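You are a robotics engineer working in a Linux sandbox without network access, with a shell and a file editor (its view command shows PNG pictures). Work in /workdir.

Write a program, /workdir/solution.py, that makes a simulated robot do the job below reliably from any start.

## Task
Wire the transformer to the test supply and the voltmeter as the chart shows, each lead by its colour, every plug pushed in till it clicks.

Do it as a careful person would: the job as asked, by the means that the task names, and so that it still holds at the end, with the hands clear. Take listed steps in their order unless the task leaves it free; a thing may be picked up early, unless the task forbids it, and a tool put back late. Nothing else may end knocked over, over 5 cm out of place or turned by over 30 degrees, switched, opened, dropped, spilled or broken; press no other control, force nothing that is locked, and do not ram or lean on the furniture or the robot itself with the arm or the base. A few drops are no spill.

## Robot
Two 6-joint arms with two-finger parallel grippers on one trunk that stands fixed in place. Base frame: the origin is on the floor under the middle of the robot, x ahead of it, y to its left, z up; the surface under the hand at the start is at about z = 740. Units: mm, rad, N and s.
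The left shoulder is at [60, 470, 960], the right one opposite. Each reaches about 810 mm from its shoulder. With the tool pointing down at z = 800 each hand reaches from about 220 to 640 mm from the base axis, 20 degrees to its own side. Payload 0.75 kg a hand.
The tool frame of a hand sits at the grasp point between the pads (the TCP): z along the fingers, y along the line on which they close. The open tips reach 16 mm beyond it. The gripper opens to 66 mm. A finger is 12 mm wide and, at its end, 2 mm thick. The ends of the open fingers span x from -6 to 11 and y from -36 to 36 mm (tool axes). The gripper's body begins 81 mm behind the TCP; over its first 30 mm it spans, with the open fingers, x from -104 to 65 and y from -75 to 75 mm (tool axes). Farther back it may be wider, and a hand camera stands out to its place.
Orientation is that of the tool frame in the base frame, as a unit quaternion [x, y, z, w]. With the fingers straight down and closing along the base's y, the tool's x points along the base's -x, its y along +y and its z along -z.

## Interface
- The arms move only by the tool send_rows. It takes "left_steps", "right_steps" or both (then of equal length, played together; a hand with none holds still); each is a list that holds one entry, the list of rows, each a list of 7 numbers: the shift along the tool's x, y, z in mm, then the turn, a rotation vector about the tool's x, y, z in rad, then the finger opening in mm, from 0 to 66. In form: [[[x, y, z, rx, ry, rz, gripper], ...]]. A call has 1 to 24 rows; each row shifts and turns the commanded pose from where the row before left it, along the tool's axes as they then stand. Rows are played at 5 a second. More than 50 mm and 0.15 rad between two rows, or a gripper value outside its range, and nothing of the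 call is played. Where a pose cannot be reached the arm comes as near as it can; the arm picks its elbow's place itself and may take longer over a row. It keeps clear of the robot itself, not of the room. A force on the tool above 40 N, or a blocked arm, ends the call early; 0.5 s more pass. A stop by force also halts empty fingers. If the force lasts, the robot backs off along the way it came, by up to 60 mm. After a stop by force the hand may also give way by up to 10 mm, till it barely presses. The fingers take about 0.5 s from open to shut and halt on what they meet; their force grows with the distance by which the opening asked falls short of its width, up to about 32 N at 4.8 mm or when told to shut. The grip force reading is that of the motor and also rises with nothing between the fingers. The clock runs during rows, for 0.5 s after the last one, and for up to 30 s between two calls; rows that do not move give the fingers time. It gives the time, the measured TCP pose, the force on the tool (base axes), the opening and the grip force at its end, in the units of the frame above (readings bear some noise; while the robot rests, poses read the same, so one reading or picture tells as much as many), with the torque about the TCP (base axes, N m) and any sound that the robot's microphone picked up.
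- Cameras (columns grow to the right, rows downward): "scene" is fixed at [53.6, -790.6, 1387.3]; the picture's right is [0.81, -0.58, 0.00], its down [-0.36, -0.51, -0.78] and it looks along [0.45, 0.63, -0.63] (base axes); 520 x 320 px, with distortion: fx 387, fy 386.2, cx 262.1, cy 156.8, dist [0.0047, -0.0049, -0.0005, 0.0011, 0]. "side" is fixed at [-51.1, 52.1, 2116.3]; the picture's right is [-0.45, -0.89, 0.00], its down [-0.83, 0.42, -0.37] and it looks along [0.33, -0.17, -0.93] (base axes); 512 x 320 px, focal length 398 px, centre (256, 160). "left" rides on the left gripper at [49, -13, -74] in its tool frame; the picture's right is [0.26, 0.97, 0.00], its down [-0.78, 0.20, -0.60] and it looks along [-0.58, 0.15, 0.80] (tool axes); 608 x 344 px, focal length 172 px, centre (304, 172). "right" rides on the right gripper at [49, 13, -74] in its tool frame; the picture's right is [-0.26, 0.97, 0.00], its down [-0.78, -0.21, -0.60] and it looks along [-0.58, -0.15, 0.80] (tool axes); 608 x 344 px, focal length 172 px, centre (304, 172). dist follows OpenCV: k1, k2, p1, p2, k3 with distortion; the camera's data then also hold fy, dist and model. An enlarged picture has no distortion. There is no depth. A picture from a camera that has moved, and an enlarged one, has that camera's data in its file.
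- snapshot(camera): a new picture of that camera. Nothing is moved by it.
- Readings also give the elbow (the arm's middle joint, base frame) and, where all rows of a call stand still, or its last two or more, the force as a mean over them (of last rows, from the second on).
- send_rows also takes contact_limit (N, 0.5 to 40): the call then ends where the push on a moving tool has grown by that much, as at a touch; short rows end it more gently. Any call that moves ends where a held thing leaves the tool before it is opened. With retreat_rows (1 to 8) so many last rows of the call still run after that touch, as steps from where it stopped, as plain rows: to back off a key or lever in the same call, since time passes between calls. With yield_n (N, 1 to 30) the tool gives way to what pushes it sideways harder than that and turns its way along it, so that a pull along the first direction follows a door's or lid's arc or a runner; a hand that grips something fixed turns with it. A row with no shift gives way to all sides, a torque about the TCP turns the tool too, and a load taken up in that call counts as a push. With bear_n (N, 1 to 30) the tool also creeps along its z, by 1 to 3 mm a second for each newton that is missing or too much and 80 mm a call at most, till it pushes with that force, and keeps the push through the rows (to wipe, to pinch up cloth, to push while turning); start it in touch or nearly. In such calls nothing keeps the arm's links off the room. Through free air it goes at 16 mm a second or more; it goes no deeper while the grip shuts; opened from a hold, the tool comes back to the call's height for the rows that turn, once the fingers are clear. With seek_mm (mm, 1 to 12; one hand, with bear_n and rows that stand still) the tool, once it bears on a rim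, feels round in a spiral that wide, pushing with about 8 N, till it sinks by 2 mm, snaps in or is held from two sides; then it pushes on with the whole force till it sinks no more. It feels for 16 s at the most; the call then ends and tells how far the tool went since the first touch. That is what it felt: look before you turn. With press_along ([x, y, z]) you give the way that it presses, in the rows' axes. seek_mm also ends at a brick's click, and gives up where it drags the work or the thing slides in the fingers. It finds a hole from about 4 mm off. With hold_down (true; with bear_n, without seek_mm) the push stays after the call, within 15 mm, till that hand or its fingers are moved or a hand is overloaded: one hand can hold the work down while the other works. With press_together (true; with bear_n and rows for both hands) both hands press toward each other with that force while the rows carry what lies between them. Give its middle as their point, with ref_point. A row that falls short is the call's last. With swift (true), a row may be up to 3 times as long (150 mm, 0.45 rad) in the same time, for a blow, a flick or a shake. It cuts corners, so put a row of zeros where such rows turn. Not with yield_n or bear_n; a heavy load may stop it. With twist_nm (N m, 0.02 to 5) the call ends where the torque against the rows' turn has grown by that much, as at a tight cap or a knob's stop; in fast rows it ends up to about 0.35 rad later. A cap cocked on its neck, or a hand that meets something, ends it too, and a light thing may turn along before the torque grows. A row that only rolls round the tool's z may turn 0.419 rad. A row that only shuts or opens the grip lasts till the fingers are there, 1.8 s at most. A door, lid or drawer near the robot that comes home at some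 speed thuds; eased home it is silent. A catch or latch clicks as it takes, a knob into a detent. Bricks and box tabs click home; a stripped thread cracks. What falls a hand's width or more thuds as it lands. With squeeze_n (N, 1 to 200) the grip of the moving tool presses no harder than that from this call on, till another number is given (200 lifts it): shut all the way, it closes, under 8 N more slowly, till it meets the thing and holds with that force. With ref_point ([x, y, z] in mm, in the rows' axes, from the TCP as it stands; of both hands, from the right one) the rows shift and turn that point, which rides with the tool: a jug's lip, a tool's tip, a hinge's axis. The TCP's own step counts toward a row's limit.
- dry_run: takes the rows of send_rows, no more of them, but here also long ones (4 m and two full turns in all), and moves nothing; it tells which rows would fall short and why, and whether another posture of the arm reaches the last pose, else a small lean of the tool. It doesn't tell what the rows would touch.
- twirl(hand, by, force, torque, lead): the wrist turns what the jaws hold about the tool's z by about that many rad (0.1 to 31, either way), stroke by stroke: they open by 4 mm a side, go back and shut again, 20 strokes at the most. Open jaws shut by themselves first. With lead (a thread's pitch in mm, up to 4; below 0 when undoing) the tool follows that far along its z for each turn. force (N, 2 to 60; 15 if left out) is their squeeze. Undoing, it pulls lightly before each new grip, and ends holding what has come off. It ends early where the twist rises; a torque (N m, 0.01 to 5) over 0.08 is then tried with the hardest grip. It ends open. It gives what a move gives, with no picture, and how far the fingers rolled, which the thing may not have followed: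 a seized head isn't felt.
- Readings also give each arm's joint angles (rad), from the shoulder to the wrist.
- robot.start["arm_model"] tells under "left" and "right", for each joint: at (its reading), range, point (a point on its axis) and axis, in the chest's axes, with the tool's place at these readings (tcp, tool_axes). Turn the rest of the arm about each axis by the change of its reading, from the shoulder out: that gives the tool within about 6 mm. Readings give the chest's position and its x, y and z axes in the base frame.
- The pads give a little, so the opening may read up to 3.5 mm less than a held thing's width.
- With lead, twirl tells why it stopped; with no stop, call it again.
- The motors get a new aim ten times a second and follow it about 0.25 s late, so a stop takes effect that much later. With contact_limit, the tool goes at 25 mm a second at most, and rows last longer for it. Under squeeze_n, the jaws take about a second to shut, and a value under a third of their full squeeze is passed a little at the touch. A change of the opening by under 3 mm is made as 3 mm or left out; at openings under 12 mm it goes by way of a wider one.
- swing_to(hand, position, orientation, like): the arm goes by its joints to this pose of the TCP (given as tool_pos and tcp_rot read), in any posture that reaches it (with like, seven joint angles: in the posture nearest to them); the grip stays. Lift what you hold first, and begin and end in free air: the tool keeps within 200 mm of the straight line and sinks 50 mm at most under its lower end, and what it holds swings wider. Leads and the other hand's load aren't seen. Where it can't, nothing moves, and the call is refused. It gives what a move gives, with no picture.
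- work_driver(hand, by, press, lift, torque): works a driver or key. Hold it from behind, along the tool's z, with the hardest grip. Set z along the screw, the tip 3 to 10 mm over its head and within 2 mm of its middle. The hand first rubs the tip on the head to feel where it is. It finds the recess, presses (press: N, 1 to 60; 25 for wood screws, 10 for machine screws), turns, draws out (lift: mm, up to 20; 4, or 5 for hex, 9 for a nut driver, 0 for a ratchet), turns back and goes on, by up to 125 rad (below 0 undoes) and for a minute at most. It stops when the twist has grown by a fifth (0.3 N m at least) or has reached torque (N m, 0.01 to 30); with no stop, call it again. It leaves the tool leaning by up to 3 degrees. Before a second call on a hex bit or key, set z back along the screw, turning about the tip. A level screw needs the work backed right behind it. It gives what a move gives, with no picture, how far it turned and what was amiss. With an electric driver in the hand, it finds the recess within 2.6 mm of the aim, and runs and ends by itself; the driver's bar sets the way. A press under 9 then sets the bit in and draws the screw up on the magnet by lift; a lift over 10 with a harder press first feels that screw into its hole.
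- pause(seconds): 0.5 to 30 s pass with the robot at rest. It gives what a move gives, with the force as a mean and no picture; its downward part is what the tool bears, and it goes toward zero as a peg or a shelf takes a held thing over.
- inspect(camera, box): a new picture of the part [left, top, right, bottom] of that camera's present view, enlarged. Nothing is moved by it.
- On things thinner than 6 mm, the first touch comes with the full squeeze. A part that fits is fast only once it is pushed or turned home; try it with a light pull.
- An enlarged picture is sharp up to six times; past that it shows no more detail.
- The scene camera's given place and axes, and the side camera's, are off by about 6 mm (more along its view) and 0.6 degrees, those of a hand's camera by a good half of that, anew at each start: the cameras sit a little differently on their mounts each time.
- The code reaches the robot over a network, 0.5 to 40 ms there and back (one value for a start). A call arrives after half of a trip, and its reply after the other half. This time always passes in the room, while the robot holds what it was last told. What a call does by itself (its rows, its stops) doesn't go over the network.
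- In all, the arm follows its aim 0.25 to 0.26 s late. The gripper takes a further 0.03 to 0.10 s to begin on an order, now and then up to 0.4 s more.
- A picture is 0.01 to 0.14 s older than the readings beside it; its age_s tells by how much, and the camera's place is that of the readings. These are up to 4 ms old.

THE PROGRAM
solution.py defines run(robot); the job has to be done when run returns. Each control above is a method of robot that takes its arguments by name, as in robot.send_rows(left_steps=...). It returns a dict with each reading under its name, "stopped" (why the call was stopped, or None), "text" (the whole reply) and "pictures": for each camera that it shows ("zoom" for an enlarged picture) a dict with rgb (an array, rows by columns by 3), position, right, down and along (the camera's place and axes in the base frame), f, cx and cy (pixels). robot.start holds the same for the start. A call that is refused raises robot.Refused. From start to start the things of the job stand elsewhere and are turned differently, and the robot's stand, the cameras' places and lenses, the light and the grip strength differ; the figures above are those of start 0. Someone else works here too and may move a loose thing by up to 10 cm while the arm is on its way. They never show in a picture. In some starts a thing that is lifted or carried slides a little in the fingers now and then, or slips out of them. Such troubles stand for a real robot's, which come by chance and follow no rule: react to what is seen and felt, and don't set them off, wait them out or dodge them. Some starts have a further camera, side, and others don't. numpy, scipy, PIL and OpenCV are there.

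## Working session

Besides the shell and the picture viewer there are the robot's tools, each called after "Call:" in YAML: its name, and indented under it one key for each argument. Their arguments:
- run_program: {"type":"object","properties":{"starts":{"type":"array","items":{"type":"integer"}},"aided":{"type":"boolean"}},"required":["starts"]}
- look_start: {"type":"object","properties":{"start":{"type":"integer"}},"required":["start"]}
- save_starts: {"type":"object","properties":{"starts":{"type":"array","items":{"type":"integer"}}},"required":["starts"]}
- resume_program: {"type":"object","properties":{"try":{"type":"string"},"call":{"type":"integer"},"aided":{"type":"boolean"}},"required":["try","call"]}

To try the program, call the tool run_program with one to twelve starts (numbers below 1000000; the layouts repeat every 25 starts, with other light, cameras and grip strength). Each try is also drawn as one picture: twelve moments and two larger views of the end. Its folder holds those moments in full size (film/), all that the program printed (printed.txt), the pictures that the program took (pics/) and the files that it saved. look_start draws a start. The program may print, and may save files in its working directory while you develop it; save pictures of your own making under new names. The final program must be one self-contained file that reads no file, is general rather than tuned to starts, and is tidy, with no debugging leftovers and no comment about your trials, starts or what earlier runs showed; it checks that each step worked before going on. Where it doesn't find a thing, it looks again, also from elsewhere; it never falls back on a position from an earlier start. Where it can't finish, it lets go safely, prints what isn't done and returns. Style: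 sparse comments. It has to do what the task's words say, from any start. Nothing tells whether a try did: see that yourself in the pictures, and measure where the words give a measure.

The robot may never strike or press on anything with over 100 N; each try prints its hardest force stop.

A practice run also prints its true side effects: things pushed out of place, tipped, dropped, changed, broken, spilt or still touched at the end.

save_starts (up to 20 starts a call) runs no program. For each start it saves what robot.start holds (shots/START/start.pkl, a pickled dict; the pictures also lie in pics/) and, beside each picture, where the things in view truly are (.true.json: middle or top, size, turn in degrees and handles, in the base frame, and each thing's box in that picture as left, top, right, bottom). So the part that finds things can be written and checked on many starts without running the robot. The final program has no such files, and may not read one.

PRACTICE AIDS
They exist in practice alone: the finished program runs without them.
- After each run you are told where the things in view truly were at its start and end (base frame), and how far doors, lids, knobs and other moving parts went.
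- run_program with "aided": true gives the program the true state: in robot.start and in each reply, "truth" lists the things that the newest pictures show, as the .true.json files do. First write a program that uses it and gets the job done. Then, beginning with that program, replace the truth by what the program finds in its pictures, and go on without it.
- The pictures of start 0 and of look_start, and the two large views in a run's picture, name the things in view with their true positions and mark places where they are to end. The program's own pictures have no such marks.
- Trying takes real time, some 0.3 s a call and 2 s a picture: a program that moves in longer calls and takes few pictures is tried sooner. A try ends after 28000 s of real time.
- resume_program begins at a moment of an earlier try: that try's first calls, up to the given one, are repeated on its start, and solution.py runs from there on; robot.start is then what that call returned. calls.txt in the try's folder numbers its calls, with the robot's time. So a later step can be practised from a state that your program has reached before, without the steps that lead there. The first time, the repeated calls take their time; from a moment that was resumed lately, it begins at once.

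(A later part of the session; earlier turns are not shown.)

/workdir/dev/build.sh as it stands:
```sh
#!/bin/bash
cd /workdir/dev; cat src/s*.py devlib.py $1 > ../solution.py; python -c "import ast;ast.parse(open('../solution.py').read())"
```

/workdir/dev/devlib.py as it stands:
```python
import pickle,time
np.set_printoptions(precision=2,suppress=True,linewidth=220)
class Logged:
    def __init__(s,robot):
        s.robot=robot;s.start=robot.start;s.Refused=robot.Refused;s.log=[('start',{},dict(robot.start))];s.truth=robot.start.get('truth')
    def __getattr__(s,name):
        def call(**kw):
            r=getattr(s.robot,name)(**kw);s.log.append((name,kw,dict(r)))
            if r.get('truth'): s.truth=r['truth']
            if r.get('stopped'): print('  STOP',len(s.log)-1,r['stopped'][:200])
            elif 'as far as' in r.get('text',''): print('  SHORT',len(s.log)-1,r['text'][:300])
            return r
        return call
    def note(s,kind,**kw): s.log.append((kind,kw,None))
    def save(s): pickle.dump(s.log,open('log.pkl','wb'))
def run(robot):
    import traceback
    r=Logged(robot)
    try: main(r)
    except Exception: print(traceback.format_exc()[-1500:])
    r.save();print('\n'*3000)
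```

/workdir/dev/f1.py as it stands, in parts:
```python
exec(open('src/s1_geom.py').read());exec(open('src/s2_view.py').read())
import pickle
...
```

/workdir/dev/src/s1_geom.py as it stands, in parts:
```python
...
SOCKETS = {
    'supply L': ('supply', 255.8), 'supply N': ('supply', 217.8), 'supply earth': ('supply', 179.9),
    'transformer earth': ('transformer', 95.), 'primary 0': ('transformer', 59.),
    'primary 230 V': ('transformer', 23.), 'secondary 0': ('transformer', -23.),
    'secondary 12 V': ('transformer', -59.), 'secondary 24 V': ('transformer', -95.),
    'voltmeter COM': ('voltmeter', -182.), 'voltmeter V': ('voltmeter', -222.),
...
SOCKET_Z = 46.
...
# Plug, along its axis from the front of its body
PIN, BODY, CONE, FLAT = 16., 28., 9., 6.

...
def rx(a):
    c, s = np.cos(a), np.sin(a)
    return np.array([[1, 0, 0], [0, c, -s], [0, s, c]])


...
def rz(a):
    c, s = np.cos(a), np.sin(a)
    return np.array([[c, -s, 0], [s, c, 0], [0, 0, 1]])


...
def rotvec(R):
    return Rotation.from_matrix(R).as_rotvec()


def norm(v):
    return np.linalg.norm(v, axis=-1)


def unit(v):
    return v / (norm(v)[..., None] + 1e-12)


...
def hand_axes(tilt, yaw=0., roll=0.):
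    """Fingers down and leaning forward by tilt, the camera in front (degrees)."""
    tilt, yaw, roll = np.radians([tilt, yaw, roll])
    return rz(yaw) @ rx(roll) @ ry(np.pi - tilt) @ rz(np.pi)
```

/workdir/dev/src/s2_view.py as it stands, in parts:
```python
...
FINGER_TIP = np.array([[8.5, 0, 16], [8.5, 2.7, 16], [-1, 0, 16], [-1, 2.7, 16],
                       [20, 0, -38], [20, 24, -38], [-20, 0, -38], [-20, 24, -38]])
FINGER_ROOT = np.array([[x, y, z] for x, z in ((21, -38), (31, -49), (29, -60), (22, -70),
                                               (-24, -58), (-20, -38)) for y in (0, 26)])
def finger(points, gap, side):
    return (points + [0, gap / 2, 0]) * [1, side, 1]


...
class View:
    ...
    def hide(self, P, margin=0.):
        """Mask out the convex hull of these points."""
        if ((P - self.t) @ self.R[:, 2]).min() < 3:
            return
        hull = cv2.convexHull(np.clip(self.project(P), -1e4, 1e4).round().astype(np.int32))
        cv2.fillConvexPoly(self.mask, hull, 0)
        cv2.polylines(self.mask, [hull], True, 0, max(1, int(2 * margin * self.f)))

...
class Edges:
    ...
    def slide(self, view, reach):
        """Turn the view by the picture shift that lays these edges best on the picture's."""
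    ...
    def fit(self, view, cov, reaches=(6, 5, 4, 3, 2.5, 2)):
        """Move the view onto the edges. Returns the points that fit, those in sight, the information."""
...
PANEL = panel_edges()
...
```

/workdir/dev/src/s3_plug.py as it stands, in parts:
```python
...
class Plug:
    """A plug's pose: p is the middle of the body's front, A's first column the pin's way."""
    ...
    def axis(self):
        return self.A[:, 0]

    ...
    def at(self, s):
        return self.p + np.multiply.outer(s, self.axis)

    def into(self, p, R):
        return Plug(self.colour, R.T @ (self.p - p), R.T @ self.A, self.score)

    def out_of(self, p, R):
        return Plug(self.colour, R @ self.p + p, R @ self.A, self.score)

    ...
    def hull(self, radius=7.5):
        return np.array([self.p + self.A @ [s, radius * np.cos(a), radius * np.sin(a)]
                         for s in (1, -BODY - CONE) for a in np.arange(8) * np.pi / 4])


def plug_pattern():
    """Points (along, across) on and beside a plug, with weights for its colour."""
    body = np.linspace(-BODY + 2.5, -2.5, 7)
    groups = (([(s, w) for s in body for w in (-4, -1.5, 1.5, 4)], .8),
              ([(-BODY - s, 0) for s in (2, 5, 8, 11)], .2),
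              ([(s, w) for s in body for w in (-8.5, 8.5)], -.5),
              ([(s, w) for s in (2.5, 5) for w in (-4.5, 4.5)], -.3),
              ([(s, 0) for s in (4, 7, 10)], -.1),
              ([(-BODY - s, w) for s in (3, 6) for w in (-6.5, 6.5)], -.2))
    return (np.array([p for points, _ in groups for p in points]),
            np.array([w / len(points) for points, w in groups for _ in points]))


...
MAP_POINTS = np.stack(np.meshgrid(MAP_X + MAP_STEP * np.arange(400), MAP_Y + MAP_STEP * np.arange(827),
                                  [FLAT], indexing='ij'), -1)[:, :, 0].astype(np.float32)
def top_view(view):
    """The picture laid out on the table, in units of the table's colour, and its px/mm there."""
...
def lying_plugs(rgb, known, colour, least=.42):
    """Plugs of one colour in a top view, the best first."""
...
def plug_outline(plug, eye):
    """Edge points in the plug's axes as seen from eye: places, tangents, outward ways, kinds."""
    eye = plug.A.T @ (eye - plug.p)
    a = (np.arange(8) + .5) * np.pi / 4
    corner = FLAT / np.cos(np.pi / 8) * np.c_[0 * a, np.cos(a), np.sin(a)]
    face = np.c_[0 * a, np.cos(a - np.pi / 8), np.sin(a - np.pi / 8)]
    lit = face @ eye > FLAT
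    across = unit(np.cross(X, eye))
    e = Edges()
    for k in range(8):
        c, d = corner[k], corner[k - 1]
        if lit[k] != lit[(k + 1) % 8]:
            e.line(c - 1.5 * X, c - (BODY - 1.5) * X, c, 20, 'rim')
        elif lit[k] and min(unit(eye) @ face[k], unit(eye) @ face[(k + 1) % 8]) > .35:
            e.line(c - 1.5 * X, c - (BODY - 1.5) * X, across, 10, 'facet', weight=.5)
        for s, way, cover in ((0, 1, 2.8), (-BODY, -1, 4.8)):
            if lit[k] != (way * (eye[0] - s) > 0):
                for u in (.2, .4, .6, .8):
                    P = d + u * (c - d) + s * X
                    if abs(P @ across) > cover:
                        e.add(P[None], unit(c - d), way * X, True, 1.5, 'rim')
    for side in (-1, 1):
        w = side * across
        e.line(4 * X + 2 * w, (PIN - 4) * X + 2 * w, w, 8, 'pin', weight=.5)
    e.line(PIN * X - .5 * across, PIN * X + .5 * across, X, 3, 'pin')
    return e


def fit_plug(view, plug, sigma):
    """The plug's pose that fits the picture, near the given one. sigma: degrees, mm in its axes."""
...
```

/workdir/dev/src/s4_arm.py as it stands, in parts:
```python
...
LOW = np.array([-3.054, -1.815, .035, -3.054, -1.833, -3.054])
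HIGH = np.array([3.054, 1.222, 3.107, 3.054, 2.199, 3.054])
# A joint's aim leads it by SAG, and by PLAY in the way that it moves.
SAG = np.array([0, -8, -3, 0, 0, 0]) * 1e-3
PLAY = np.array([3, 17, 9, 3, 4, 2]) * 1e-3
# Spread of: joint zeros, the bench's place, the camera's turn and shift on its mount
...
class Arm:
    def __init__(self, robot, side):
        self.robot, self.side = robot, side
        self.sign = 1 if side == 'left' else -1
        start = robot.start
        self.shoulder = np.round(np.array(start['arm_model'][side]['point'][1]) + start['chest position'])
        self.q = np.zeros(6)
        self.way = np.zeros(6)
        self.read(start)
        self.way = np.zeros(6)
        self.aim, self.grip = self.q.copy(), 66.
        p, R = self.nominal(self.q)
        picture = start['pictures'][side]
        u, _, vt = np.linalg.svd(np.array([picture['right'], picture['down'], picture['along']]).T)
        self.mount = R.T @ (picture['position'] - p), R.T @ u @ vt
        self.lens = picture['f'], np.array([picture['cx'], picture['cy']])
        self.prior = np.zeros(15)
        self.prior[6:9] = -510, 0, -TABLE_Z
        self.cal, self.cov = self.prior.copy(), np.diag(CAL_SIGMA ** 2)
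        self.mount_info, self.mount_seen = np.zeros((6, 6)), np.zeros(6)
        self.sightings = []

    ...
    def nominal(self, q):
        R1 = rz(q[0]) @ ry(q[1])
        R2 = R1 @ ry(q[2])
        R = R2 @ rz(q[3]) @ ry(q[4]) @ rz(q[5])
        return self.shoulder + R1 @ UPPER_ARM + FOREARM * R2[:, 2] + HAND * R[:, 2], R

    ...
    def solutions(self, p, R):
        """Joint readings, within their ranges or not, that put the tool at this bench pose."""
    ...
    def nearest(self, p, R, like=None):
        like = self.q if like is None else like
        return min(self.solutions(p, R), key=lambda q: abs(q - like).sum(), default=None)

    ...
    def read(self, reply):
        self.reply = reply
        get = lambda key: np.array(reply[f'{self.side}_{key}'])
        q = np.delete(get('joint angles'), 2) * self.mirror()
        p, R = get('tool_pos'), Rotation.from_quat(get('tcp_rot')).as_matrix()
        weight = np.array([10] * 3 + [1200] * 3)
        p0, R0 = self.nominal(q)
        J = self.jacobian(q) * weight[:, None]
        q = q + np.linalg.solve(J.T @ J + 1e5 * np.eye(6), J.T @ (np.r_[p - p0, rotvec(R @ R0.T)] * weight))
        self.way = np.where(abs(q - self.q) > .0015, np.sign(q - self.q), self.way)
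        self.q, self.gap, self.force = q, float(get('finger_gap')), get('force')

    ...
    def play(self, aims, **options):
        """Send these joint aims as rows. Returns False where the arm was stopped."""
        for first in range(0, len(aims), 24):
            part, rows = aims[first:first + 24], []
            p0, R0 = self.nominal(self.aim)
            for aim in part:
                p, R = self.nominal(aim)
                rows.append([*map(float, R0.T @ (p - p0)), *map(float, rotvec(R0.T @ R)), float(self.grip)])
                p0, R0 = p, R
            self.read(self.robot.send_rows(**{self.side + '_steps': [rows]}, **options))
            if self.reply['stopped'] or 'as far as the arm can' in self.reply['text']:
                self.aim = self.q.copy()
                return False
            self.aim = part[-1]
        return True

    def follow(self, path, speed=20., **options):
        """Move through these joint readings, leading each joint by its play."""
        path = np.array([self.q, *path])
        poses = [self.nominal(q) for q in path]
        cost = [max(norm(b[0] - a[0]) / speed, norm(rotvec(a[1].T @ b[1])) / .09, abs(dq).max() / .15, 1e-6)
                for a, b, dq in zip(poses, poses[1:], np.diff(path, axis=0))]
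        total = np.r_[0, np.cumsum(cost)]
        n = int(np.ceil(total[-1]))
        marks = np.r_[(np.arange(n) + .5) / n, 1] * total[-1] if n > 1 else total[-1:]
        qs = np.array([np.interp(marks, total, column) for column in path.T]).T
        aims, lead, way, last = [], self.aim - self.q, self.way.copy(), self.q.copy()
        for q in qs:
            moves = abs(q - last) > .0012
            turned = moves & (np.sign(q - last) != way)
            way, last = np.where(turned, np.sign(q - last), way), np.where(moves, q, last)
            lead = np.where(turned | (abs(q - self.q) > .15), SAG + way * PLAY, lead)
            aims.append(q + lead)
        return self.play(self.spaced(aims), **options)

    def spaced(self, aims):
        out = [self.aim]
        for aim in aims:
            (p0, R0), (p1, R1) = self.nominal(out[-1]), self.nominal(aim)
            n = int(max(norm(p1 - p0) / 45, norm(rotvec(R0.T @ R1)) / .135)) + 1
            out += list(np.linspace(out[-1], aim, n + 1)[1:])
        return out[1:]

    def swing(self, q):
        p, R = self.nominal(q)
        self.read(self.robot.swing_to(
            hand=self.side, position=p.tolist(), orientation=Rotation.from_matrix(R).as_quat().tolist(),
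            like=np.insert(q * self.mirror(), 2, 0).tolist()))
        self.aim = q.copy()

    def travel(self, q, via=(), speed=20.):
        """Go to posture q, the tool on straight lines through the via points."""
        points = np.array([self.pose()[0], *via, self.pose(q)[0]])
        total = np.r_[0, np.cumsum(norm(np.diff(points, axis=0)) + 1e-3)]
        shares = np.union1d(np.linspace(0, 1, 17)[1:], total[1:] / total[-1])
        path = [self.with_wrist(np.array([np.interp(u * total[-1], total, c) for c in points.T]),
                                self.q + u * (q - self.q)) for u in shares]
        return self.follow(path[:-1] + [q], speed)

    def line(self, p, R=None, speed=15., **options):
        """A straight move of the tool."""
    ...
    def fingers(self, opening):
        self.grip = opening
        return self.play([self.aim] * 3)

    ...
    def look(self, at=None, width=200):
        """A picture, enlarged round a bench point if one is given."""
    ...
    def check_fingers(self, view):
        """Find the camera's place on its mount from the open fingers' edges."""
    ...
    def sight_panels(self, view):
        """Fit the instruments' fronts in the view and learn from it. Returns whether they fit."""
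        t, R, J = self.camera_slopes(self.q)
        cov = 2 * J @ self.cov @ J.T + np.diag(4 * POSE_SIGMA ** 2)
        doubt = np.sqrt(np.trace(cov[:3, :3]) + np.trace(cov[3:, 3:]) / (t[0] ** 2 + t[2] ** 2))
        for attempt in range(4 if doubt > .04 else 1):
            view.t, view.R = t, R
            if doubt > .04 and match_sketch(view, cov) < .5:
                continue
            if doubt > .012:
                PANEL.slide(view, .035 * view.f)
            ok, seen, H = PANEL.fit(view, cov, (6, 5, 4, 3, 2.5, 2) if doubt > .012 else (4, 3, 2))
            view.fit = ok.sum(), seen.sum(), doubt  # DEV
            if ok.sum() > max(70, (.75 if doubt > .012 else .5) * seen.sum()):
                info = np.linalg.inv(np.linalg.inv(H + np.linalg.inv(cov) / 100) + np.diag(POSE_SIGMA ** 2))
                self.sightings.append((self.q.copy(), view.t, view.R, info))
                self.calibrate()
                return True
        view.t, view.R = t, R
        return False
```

View /workdir/v/m.png

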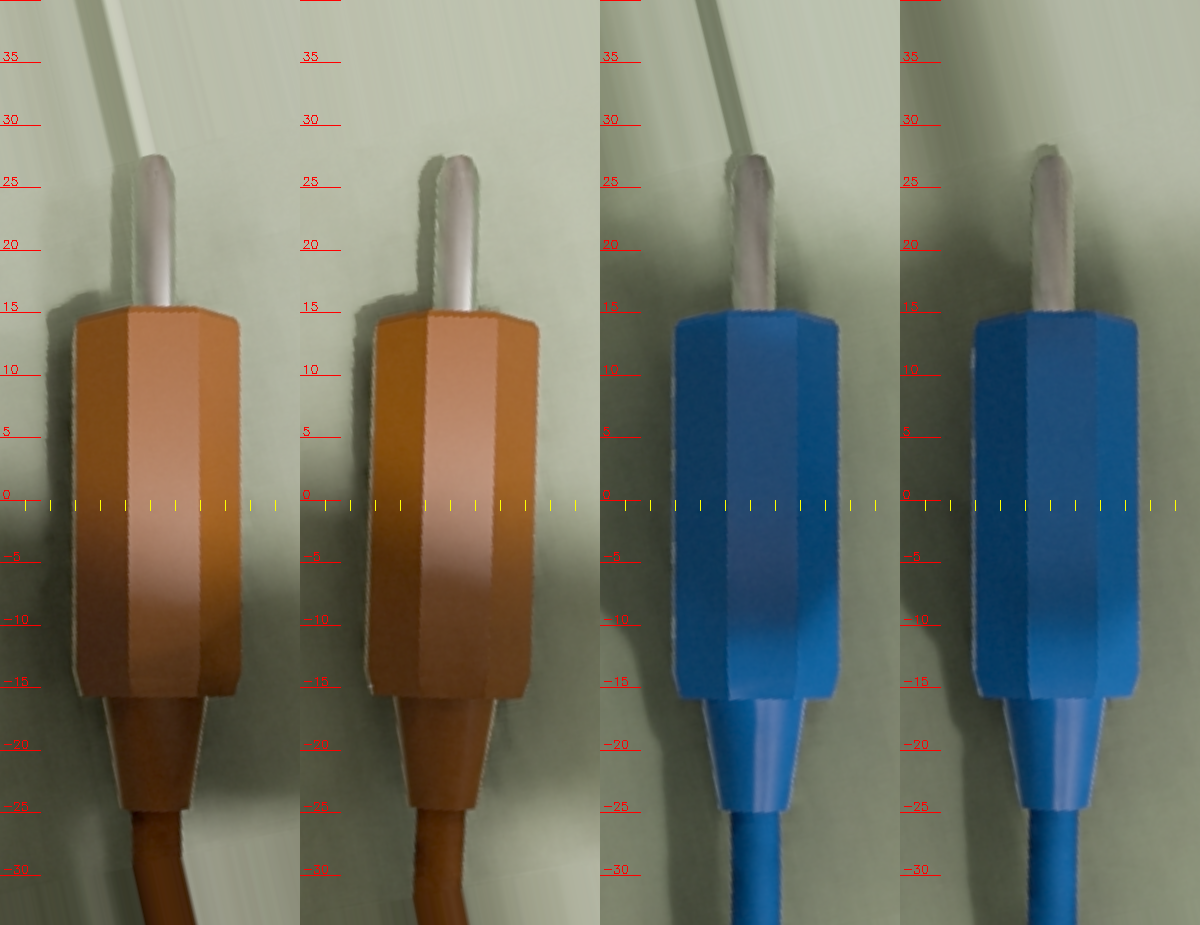

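```bash
cd /workdir/dev/src; python - <<'E'
import re
def sub(f,a,b):
    s=open(f).read();assert a in s,(f,a);open(f,'w').write(s.replace(a,b))
sub('s1_geom.py','16., 28., 9., 6.','13.2, 30., 9.3, 6.47')
sub('s3_plug.py','lit = face @ eye > FLAT','lit = (face @ eye - FLAT) / norm(eye) > .14')
sub('s3_plug.py','P = d + u * (c - d) + s * X','P = .94 * (d + u * (c - d)) + s * X')
sub('s3_plug.py','e.line(c - 1.5 * X, c - (BODY - 1.5) * X, c, 20','e.line(c - 1.5 * X, c - (BODY - 3) * X, c, 20')
sub('s3_plug.py','e.line(4 * X + 2 * w, (PIN - 4) * X + 2 * w','e.line(3 * X + 1.7 * w, (PIN - 2.5) * X + 1.7 * w')
sub('s3_plug.py','for w in (-4, -1.5, 1.5, 4)]','for w in (-4.7, -1.7, 1.7, 4.7)]')
sub('s3_plug.py','for w in (-8.5, 8.5)]','for w in (-9, 9)]')
sub('s4_arm.py','''SAG = np.array([0, -8, -3, 0, 0, 0]) * 1e-3
PLAY = np.array([3, 17, 9, 3, 4, 2]) * 1e-3''','''SAG = np.array([0, -18, -4, 0, 0, 0]) * 1e-3
PLAY = np.array([4, 18, 9, 3, 6, 3]) * 1e-3''')
sub('s4_arm.py','''        self.q = np.zeros(6)
        self.way = np.zeros(6)
        self.read(start)
        self.way = np.zeros(6)
''','''        self.read(start)
        self.way, self.sag = np.zeros(6), SAG.copy()
''')
sub('s4_arm.py','''        self.way = np.where(abs(q - self.q) > .0015, np.sign(q - self.q), self.way)
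''','')
sub('s4_arm.py','''                self.aim = self.q.copy()
                return False''','''                self.aim, self.way = self.q.copy(), np.zeros(6)
                return False''')
sub('s4_arm.py','''            lead = np.where(turned | (abs(q - self.q) > .15), SAG + way * PLAY, lead)
            aims.append(q + lead)
        return self.play(self.spaced(aims), **options)''','''            lead = np.where(turned | (abs(q - self.q) > .15), self.sag + way * PLAY, lead)
            aims.append(np.clip(q + lead, LOW + .004, HIGH - .004))
        self.way = way
        if not self.play(self.spaced(aims), **options):
            return False
        moved = way * (self.q - qs[max(0, len(qs) - 4)] if len(qs) > 3 else self.q - path[0]) > .012
        if not options and abs(self.aim - self.q).max() < .07:
            self.sag[1:3] += (.4 * moved * (self.aim - self.q - way * PLAY - self.sag))[1:3]
        return True''')
sub('s4_arm.py','''        self.aim = q.copy()

    def travel(self, q, via=(), speed=20.):
        """Go to posture q, the tool on straight lines through the via points."""''','''        self.aim, self.way = q.copy(), np.zeros(6)

    def path(self, q, via=()):
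        """Postures on the way to q, the tool on straight lines through the via points."""''')
sub('s4_arm.py','return self.follow(path[:-1] + [q], speed)','return path[:-1] + [q]')
sub('s4_arm.py','(.75 if doubt > .012 else .5)','(.66 if doubt > .015 else .5)')
sub('s4_arm.py','''            if doubt > .012:
                PANEL.slide(view, .035 * view.f)
            ok, seen, H = PANEL.fit(view, cov, (6, 5, 4, 3, 2.5, 2) if doubt > .012 else (4, 3, 2))''','''            PANEL.slide(view, min(.035, 1.5 * doubt) * view.f)
            ok, seen, H = PANEL.fit(view, cov, (6, 5, 4, 3, 2.5, 2) if doubt > .015 else (4, 3, 2))''')
E
cat > s5_plan.py <<'E'

# ---------------------------------------------------------------- clearances and grasps

def box_points(x, y, z, spacing=16):
    """Points along the edges of a box."""
    axes = [np.linspace(a, b, int(abs(b - a) / spacing) + 2) for a, b in (x, y, z)]
    P = np.stack(np.meshgrid(*axes), -1).reshape(-1, 3)
    return P[sum(np.isin(P[:, k], ends) * 1 for k, ends in enumerate((x, y, z))) >= 2]


HAND_BODY = np.vstack([box_points((-35, 35), (-75, 75), (-111, -81)),
                       box_points((-110, -40), (-26, 26), (-152, -81)),
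                       box_points((35, 68), (-30, 30), (-111, -66)),
                       box_points((-42, 42), (-45, 45), (-240, -111), 30)])
FINGER_BODY = np.vstack([np.linspace(FINGER_TIP[:4], FINGER_TIP[4:], 9).reshape(-1, 3), FINGER_ROOT])
INSTRUMENTS = np.array([[[0, 154, -9], [160, 282, 114]], [[-15, 160, 68], [0, 190, 99]],
                        [[0, -120, -9], [136, 116, 105]], [[0, -254, -9], [90, -150, 137]],
                        [[150, -330, -9], [400, 330, 520]]], float)
PLATFORM_FRONT, PLATFORM_TOP = 172., 835.


def hand_points(gap):
    return np.vstack([HAND_BODY, finger(FINGER_BODY, gap, 1), finger(FINGER_BODY, gap, -1)])


def box_distance(P, boxes):
    out = np.maximum(boxes[:, None, 0] - P, P - boxes[:, None, 1])
    return (norm(np.maximum(out, 0)) + np.minimum(out.max(-1), 0)).min()


def clearance(arm, q, gap, boxes):
    """How far the hand stays from the boxes, the table and the robot's own stand."""
    p, R = arm.pose(q)
    P = p + hand_points(gap) @ R.T
    base = P - arm.cal[6:9]
    radius = norm(base[:, :2] - arm.shoulder[:2])
    own = min(np.maximum(base[:, 0] - PLATFORM_FRONT, base[:, 2] - PLATFORM_TOP).min(),
              np.maximum(radius - 120, base[:, 2] - 870).min(), (radius - 85).min())
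    return min(box_distance(P, boxes), own - 12, P[:len(HAND_BODY), 2].min() - 10)


def strain(q):
    """How awkward a posture is; infinite where it is not to be used."""
    room = np.minimum(q - LOW, HIGH - q)
    if room.min() < .05 or q[2] < .85 or abs(q[4]) < .16:
        return np.inf
    return 12 * max(0, 1.4 - q[2]) ** 2 + 8 * max(0, .35 - abs(q[4])) + 6 * max(0, .2 - room[3:].min())


def posture(arm, p, R, forward=True):
    """The least awkward posture for a pose. The wrist keeps to one winding, so cords don't twist."""
    options = [q for q in arm.solutions(p, R) if not forward or arm.sign * (q[3] + q[5]) > 0]
    q = min(options, key=lambda q: strain(q) + (0 if forward else abs(q[3])), default=None)
    return q if q is not None and strain(q) < np.inf else None


def stroke(arm, p, R, shift, gap, boxes, margin, forward=True):
    """Postures and cost for coming straight to a pose from p + shift, or None."""
    end = posture(arm, p, R, forward)
    if end is None:
        return None
    qs = [end]
    for u in (.5, 1):
        q = arm.nearest(p + u * shift, R, qs[-1])
        if q is None or strain(q) == np.inf or abs(q - qs[-1]).max() > .7:
            return None
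        qs.append(q)
    room = min(clearance(arm, q, gap, boxes) for q in qs[::2])
    if room < margin:
        return None
    return qs[-1], end, max(map(strain, qs)) + .15 * max(0, margin + 8 - room)


OPEN, HOVER, STANDOFF = 26., 45., 40.


class Grasp:
    """A way to take a lying plug: the hand's tilt, its turn off the plug's axis, the place held."""

    def __init__(self, arm, tilt, skew=0., place=-22., forward=True, roll=0.):
        self.arm, self.tilt, self.skew, self.place, self.forward, self.roll = arm, tilt, skew, place, forward, roll
        self.cost = .04 * abs(skew) + .15 * abs(roll) + .06 * abs(place + 22)

    def pose(self, plug):
        R = hand_axes(self.tilt, plug.yaw + self.skew, self.roll) @ rz(0 if self.forward else np.pi)
        tips = np.vstack([finger(FINGER_TIP[:4], OPEN, side) for side in (-1, 1)])
        height = .6 - (tips @ R[2]).min()
        tip, way = np.array([3.75, 0, 16]), unit(np.array([.07, 0, 1]))
        pad = R @ (tip + way * (FLAT - height - R[2] @ tip) / (R[2] @ way))
        return np.r_[plug.at(self.place)[:2] - pad[:2], height], R

    def held(self):
        """Where the plug should lie in the tool's axes once the fingers have shut on it."""
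        plug = Plug('', FLAT * Z, np.eye(3))
        return plug.into(*Grasp(self.arm, self.tilt, 0, self.place, self.forward).pose(plug))


def socket_point(name):
    return np.array([0, SOCKETS[name][1], SOCKET_Z])


def holding(held, front, A):
    """The tool's pose that puts the held plug's front there with these axes."""
    R = A @ held.A.T
    return front - R @ held.p, R


def insertions(arm, held, socket, boxes):
    """Ways to push the held plug home, the best first: (cost, roll, posture at the stand-off)."""
    found = []
    for roll in np.radians(np.arange(-20, 41, 5)) * -arm.sign:
        way = stroke(arm, *holding(held, socket_point(socket), rx(roll)), -STANDOFF * X, 20, boxes, 4)
        if way:
            found.append((way[2] + 2.5 * roll ** 2 + .5 * abs(roll), roll, way[0]))
    return sorted(found, key=lambda f: f[0])

E
cd ..; cat > exp6.py <<'E'
class J:
    def __init__(s,robot):
        s.robot=robot;s.arms=[Arm(robot,h) for h in('left','right')];s.done={}
    def boxes(s):
        return np.array([*INSTRUMENTS]+[[socket_point(k)+[-42,-7,-7],socket_point(k)+[0,7,7]] for k in s.done])
    def go(s,a,q,gap=66):
        p0,p1=a.pose()[0],a.pose(q)[0];B=s.boxes()
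        need=min(15,clearance(a,a.q,gap,B),clearance(a,q,gap,B))-1;best=None
        for up,back in((0,0),(30,0),(30,30),(70,20),(70,70),(130,30),(130,-40)):
            z=max(p0[2],p1[2])+up
            via=[np.r_[(p0+u*(p1-p0))[:2],z]-back*X for u in(.15,.85)] if up else []
            path=a.path(q,via);room=min(clearance(a,k,gap,B) for k in path)
            if best is None or room>best[0]: best=room,path
            if room>=need: break
        ok=a.follow(best[1])
        print(' go',ok,'room %.0f'%best[0],up,q,'err',((a.q-q)*1000).round(),a.pose()[0]-a.pose(q)[0])
        if abs(a.q-q).max()>.15: a.swing(q);print('  swing',((a.q-q)*1000).round())
def main(robot):
    j=J(robot)
    for a in j.arms:
        a.park=np.array([-.47*a.sign,-.55,2.33,.22*a.sign,1.11,2.43*a.sign]);a.swing(a.park)
    a=j.arms[0];s=a.sign;tops=[]
    for k,(p,ang) in enumerate([((-180,120,260),(45,0,0)),((-170,60,200),(45,-25,-10)),((-160,220,170),(45,15,15)),((-120,120,130),(40,20,-15)),((-90,200,90),(35,0,10)),((-90,90,90),(35,0,-10)),((-210,220,150),(28,10,0))]):
        q=posture(a,np.array(p,float)*[1,s,1],hand_axes(ang[0],s*ang[1],s*ang[2]))
        if q is None or clearance(a,q,66,j.boxes())<10: print('none',k);continue
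        j.go(a,q);v=a.look()
        if not a.mount_info.any(): a.check_fingers(v)
        ok=a.sight_panels(v);print(k,ok,v.fit)
        if k<6:
            v2=a.look(np.array([0,np.clip(a.pose()[0][1],-150,200),46]),300);ok=a.sight_panels(v2)
    print('cal',np.degrees(a.cal[:6]),a.cal[6:9],np.degrees(a.cal[9:12]),a.cal[12:])
    look_q=a.q.copy()
    for trial,(colour,socket) in enumerate((('brown','supply L'),('brown','primary 230 V'),('blue','supply N'),('blue','primary 0'))):
        if trial: j.go(a,look_q)
        v=a.look()
        for k in j.done: v.hide(Plug('',socket_point(k),np.eye(3)).hull(9))
        rgb,detail=top_view(v);known=(detail>.25)&((MAP_POINTS[...,0]<-5)|(abs(MAP_POINTS[...,1])>300))
        P=lying_plugs(rgb,known,colour);print(colour,[(p.at(-15).round(),round(p.yaw),round(p.score,2)) for p in P])
        robot.note('view',side=a.side,t=v.t,R=v.R,mask=v.mask)
        best=None
        for pl in P[:2]:
            for tilt in(30,25,20):
                ins=insertions(a,Grasp(a,tilt).held(),socket,j.boxes())
                if not ins: continue
                for skew in(0,-6,6,-12,12):
                    g=Grasp(a,tilt,skew);w=stroke(a,*g.pose(pl),HOVER*Z,OPEN,j.boxes(),4)
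                    if w:
                        c=g.cost+w[2]+ins[0][0]+abs(pl.p[1]-SOCKETS[socket][1])/100+(30-tilt)*.05
                        if best is None or c<best[0]: best=c,pl,g,w
        if best is None: print('no grasp');continue
        c,pl,g,w=best;print('grasp',c,g.tilt,g.skew,w[1])
        a.grip=50;j.go(a,w[0])
        v=a.look(pl.at(-12),170);pl=fit_plug(v,pl,[4,2,8,4,4,.6]);print('fit',pl.p,pl.yaw,pl.score,pl.fit)
        robot.note('plug',t=v.t,R=v.R,mask=v.mask,colour=colour,p=pl.p,A=pl.A)
        p,R=g.pose(pl);a.grip=OPEN
        for dz in(20,7,0):
            a.line(p+dz*Z,R,10);print(' down',a.pose()[0]-p-dz*Z,np.degrees(rotvec(a.pose()[1]@R.T)),a.force)
        a.fingers(0);print(' gap',a.gap)
        held=g.held();held.colour=colour
        def inhand(held,sig):
            now=held.out_of(*a.pose());v=a.look(now.at(-8),150)
            v.mask=v.open.copy()
            for side in(-1,1): v.hide(a.pose()[0]+finger(FINGER_TIP,15,side)@a.pose()[1].T)
            f=fit_plug(v,now,sig);robot.note('plug',t=v.t,R=v.R,mask=v.mask,colour=colour,p=now.p,A=now.A)
            h=f.into(*a.pose());print(' held tip',h.at(PIN),'axis',np.degrees(np.arctan2(h.axis[2],h.axis[0])).round(1),np.degrees(h.axis[1]).round(1),'bench tip',f.at(PIN),round(f.score,2),round(f.fit,2))
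            return h,v
        print(' plan tip',held.at(PIN));held,v=inhand(held,[3,5,3,3,1,2])
        a.line(a.pose()[0]+50*Z);held,v=inhand(held,[3,8,2,3,1,3])
        ins=insertions(a,held,socket,j.boxes());c,roll,q=ins[0];print('ins',c,np.degrees(roll))
        S=socket_point(socket)
        p,R=holding(held,S-70*X+15*Z,rx(roll));j.go(a,a.nearest(p,R,q),13)
        a.line(*holding(held,S-45*X,rx(roll)));held,v=inhand(held,[3,8,2,3,1,3])
        v=a.look(S,260);v.hide(held.out_of(*a.pose()).hull(9));t0=v.t.copy();print(' panel',a.sight_panels(v),v.fit,v.t-t0)
        for d in(20,12,6,2):
            a.line(*holding(held,S-(PIN+d)*X,rx(roll)),8);now=held.out_of(*a.pose());print(' near',d,now.at(PIN)-S,np.degrees(now.axis[1:]),a.force)
        held,v=inhand(held,[3,4,2,2,1,2])
        def show(tag):
            now=held.out_of(*a.pose());r=a.reply
            print(tag,now.at(PIN)-S,np.degrees(now.axis[1:]),'F',a.force,'lead',a.nominal(a.aim)[0]-a.nominal(a.q)[0],r['time'],[l for l in r['text'].split('\n') if not l.startswith(('left_','right_','time','chest','truth'))])
        if trial%2==0:
            for k in range(14):
                a.line(*holding(held,S+(now.p[0]+3)*X,rx(roll)),8);now=held.out_of(*a.pose());show(' push')
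                if k%4==3: inhand(held,[3,8,2,3,1,3])
                if a.reply['stopped'] or 'click' in a.reply['text'] or a.force[0]<-36: break
        else:
            a.play([a.aim]*3,bear_n=25,seek_mm=3,press_along=list(map(float,held.axis)));show(' seek')
        inhand(held,[3,8,2,3,1,3])
        print([(t['name'],t['centre'],t['yaw'],t['tilt']) for t in robot.truth if colour+' plug' in t['name'] or 'transf' in t['name']])
        a.aim=a.aim;a.line(a.pose()[0]-1*X);show(' relax')
        a.fingers(22);show(' open');a.line(a.pose()[0]+[-25,0,45]);a.look()
        j.done[socket]=colour;a.grip=66
E
./build.sh exp6.py
```

```text
(no output)
```

Call:
run_program:
  starts: [3]
  aided: true

```text
start 3: the program ran to its end; ended at 141 s after 157 calls; force stops 3, the hardest at 40 N; side effects: tw blue lead is still touched; picture: runs/010_start3/film.png
truly, at the start (base frame, mm): brown lead middle [275.0, 200.0, 743.0]; brown plug middle [382.0, 232.0, 746.0], turned -92.0 degrees; brown plug middle [380.0, 160.0, 746.0], turned -92.0 degrees; blue lead middle [285.0, 336.0, 743.0]; blue plug middle [397.0, 344.0, 746.0], turned -105.0 degrees; blue plug middle [379.0, 274.0, 746.0], turned -105.0 degrees; green lead middle [332.0, 55.0, 743.0]; green plug middle [443.0, 72.0, 746.0], turned -100.0 degrees; green plug middle [431.0, 2.0, 746.0], turned -100.0 degrees; black lead middle [362.0, -200.0, 743.0]; black plug middle [472.0, -178.0, 746.0], turned -97.0 degrees; black plug middle [462.0, -249.0, 746.0], turned -97.0 degrees; red lead middle [315.0, -75.0, 743.0]; red plug middle [423.0, -48.0, 746.0], turned -95.0 degrees; red plug middle [418.0, -120.0, 746.0], turned -95.0 degrees; rewound transformer middle [587.0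, 50.0, 792.0], turned -90.0 degrees
truly, at the end (base frame, mm): brown lead middle [420.0, 187.0, 762.0]; brown plug middle [507.0, 303.0, 788.0], turned -90.0 degrees; brown plug middle [502.0, 70.0, 787.0], turned -90.0 degrees; blue lead middle [447.0, 187.0, 794.0]; blue plug middle [395.0, 285.0, 749.0], turned 25.0 degrees; blue plug middle [504.0, 264.0, 788.0], turned -88.0 degrees; green lead middle [332.0, 55.0, 743.0]; green plug middle [443.0, 72.0, 746.0], turned -100.0 degrees; green plug middle [431.0, 2.0, 746.0], turned -100.0 degrees; black lead middle [362.0, -200.0, 743.0]; black plug middle [472.0, -178.0, 746.0], turned -97.0 degrees; black plug middle [462.0, -249.0, 746.0], turned -97.0 degrees; red lead middle [315.0, -75.0, 743.0]; red plug middle [423.0, -48.0, 746.0], turned -95.0 degrees; red plug middle [418.0, -120.0, 746.0], turned -95.0 degrees; rewound transformer middle [587.0, 50.0, 792.0], turned -90.0 degrees
```

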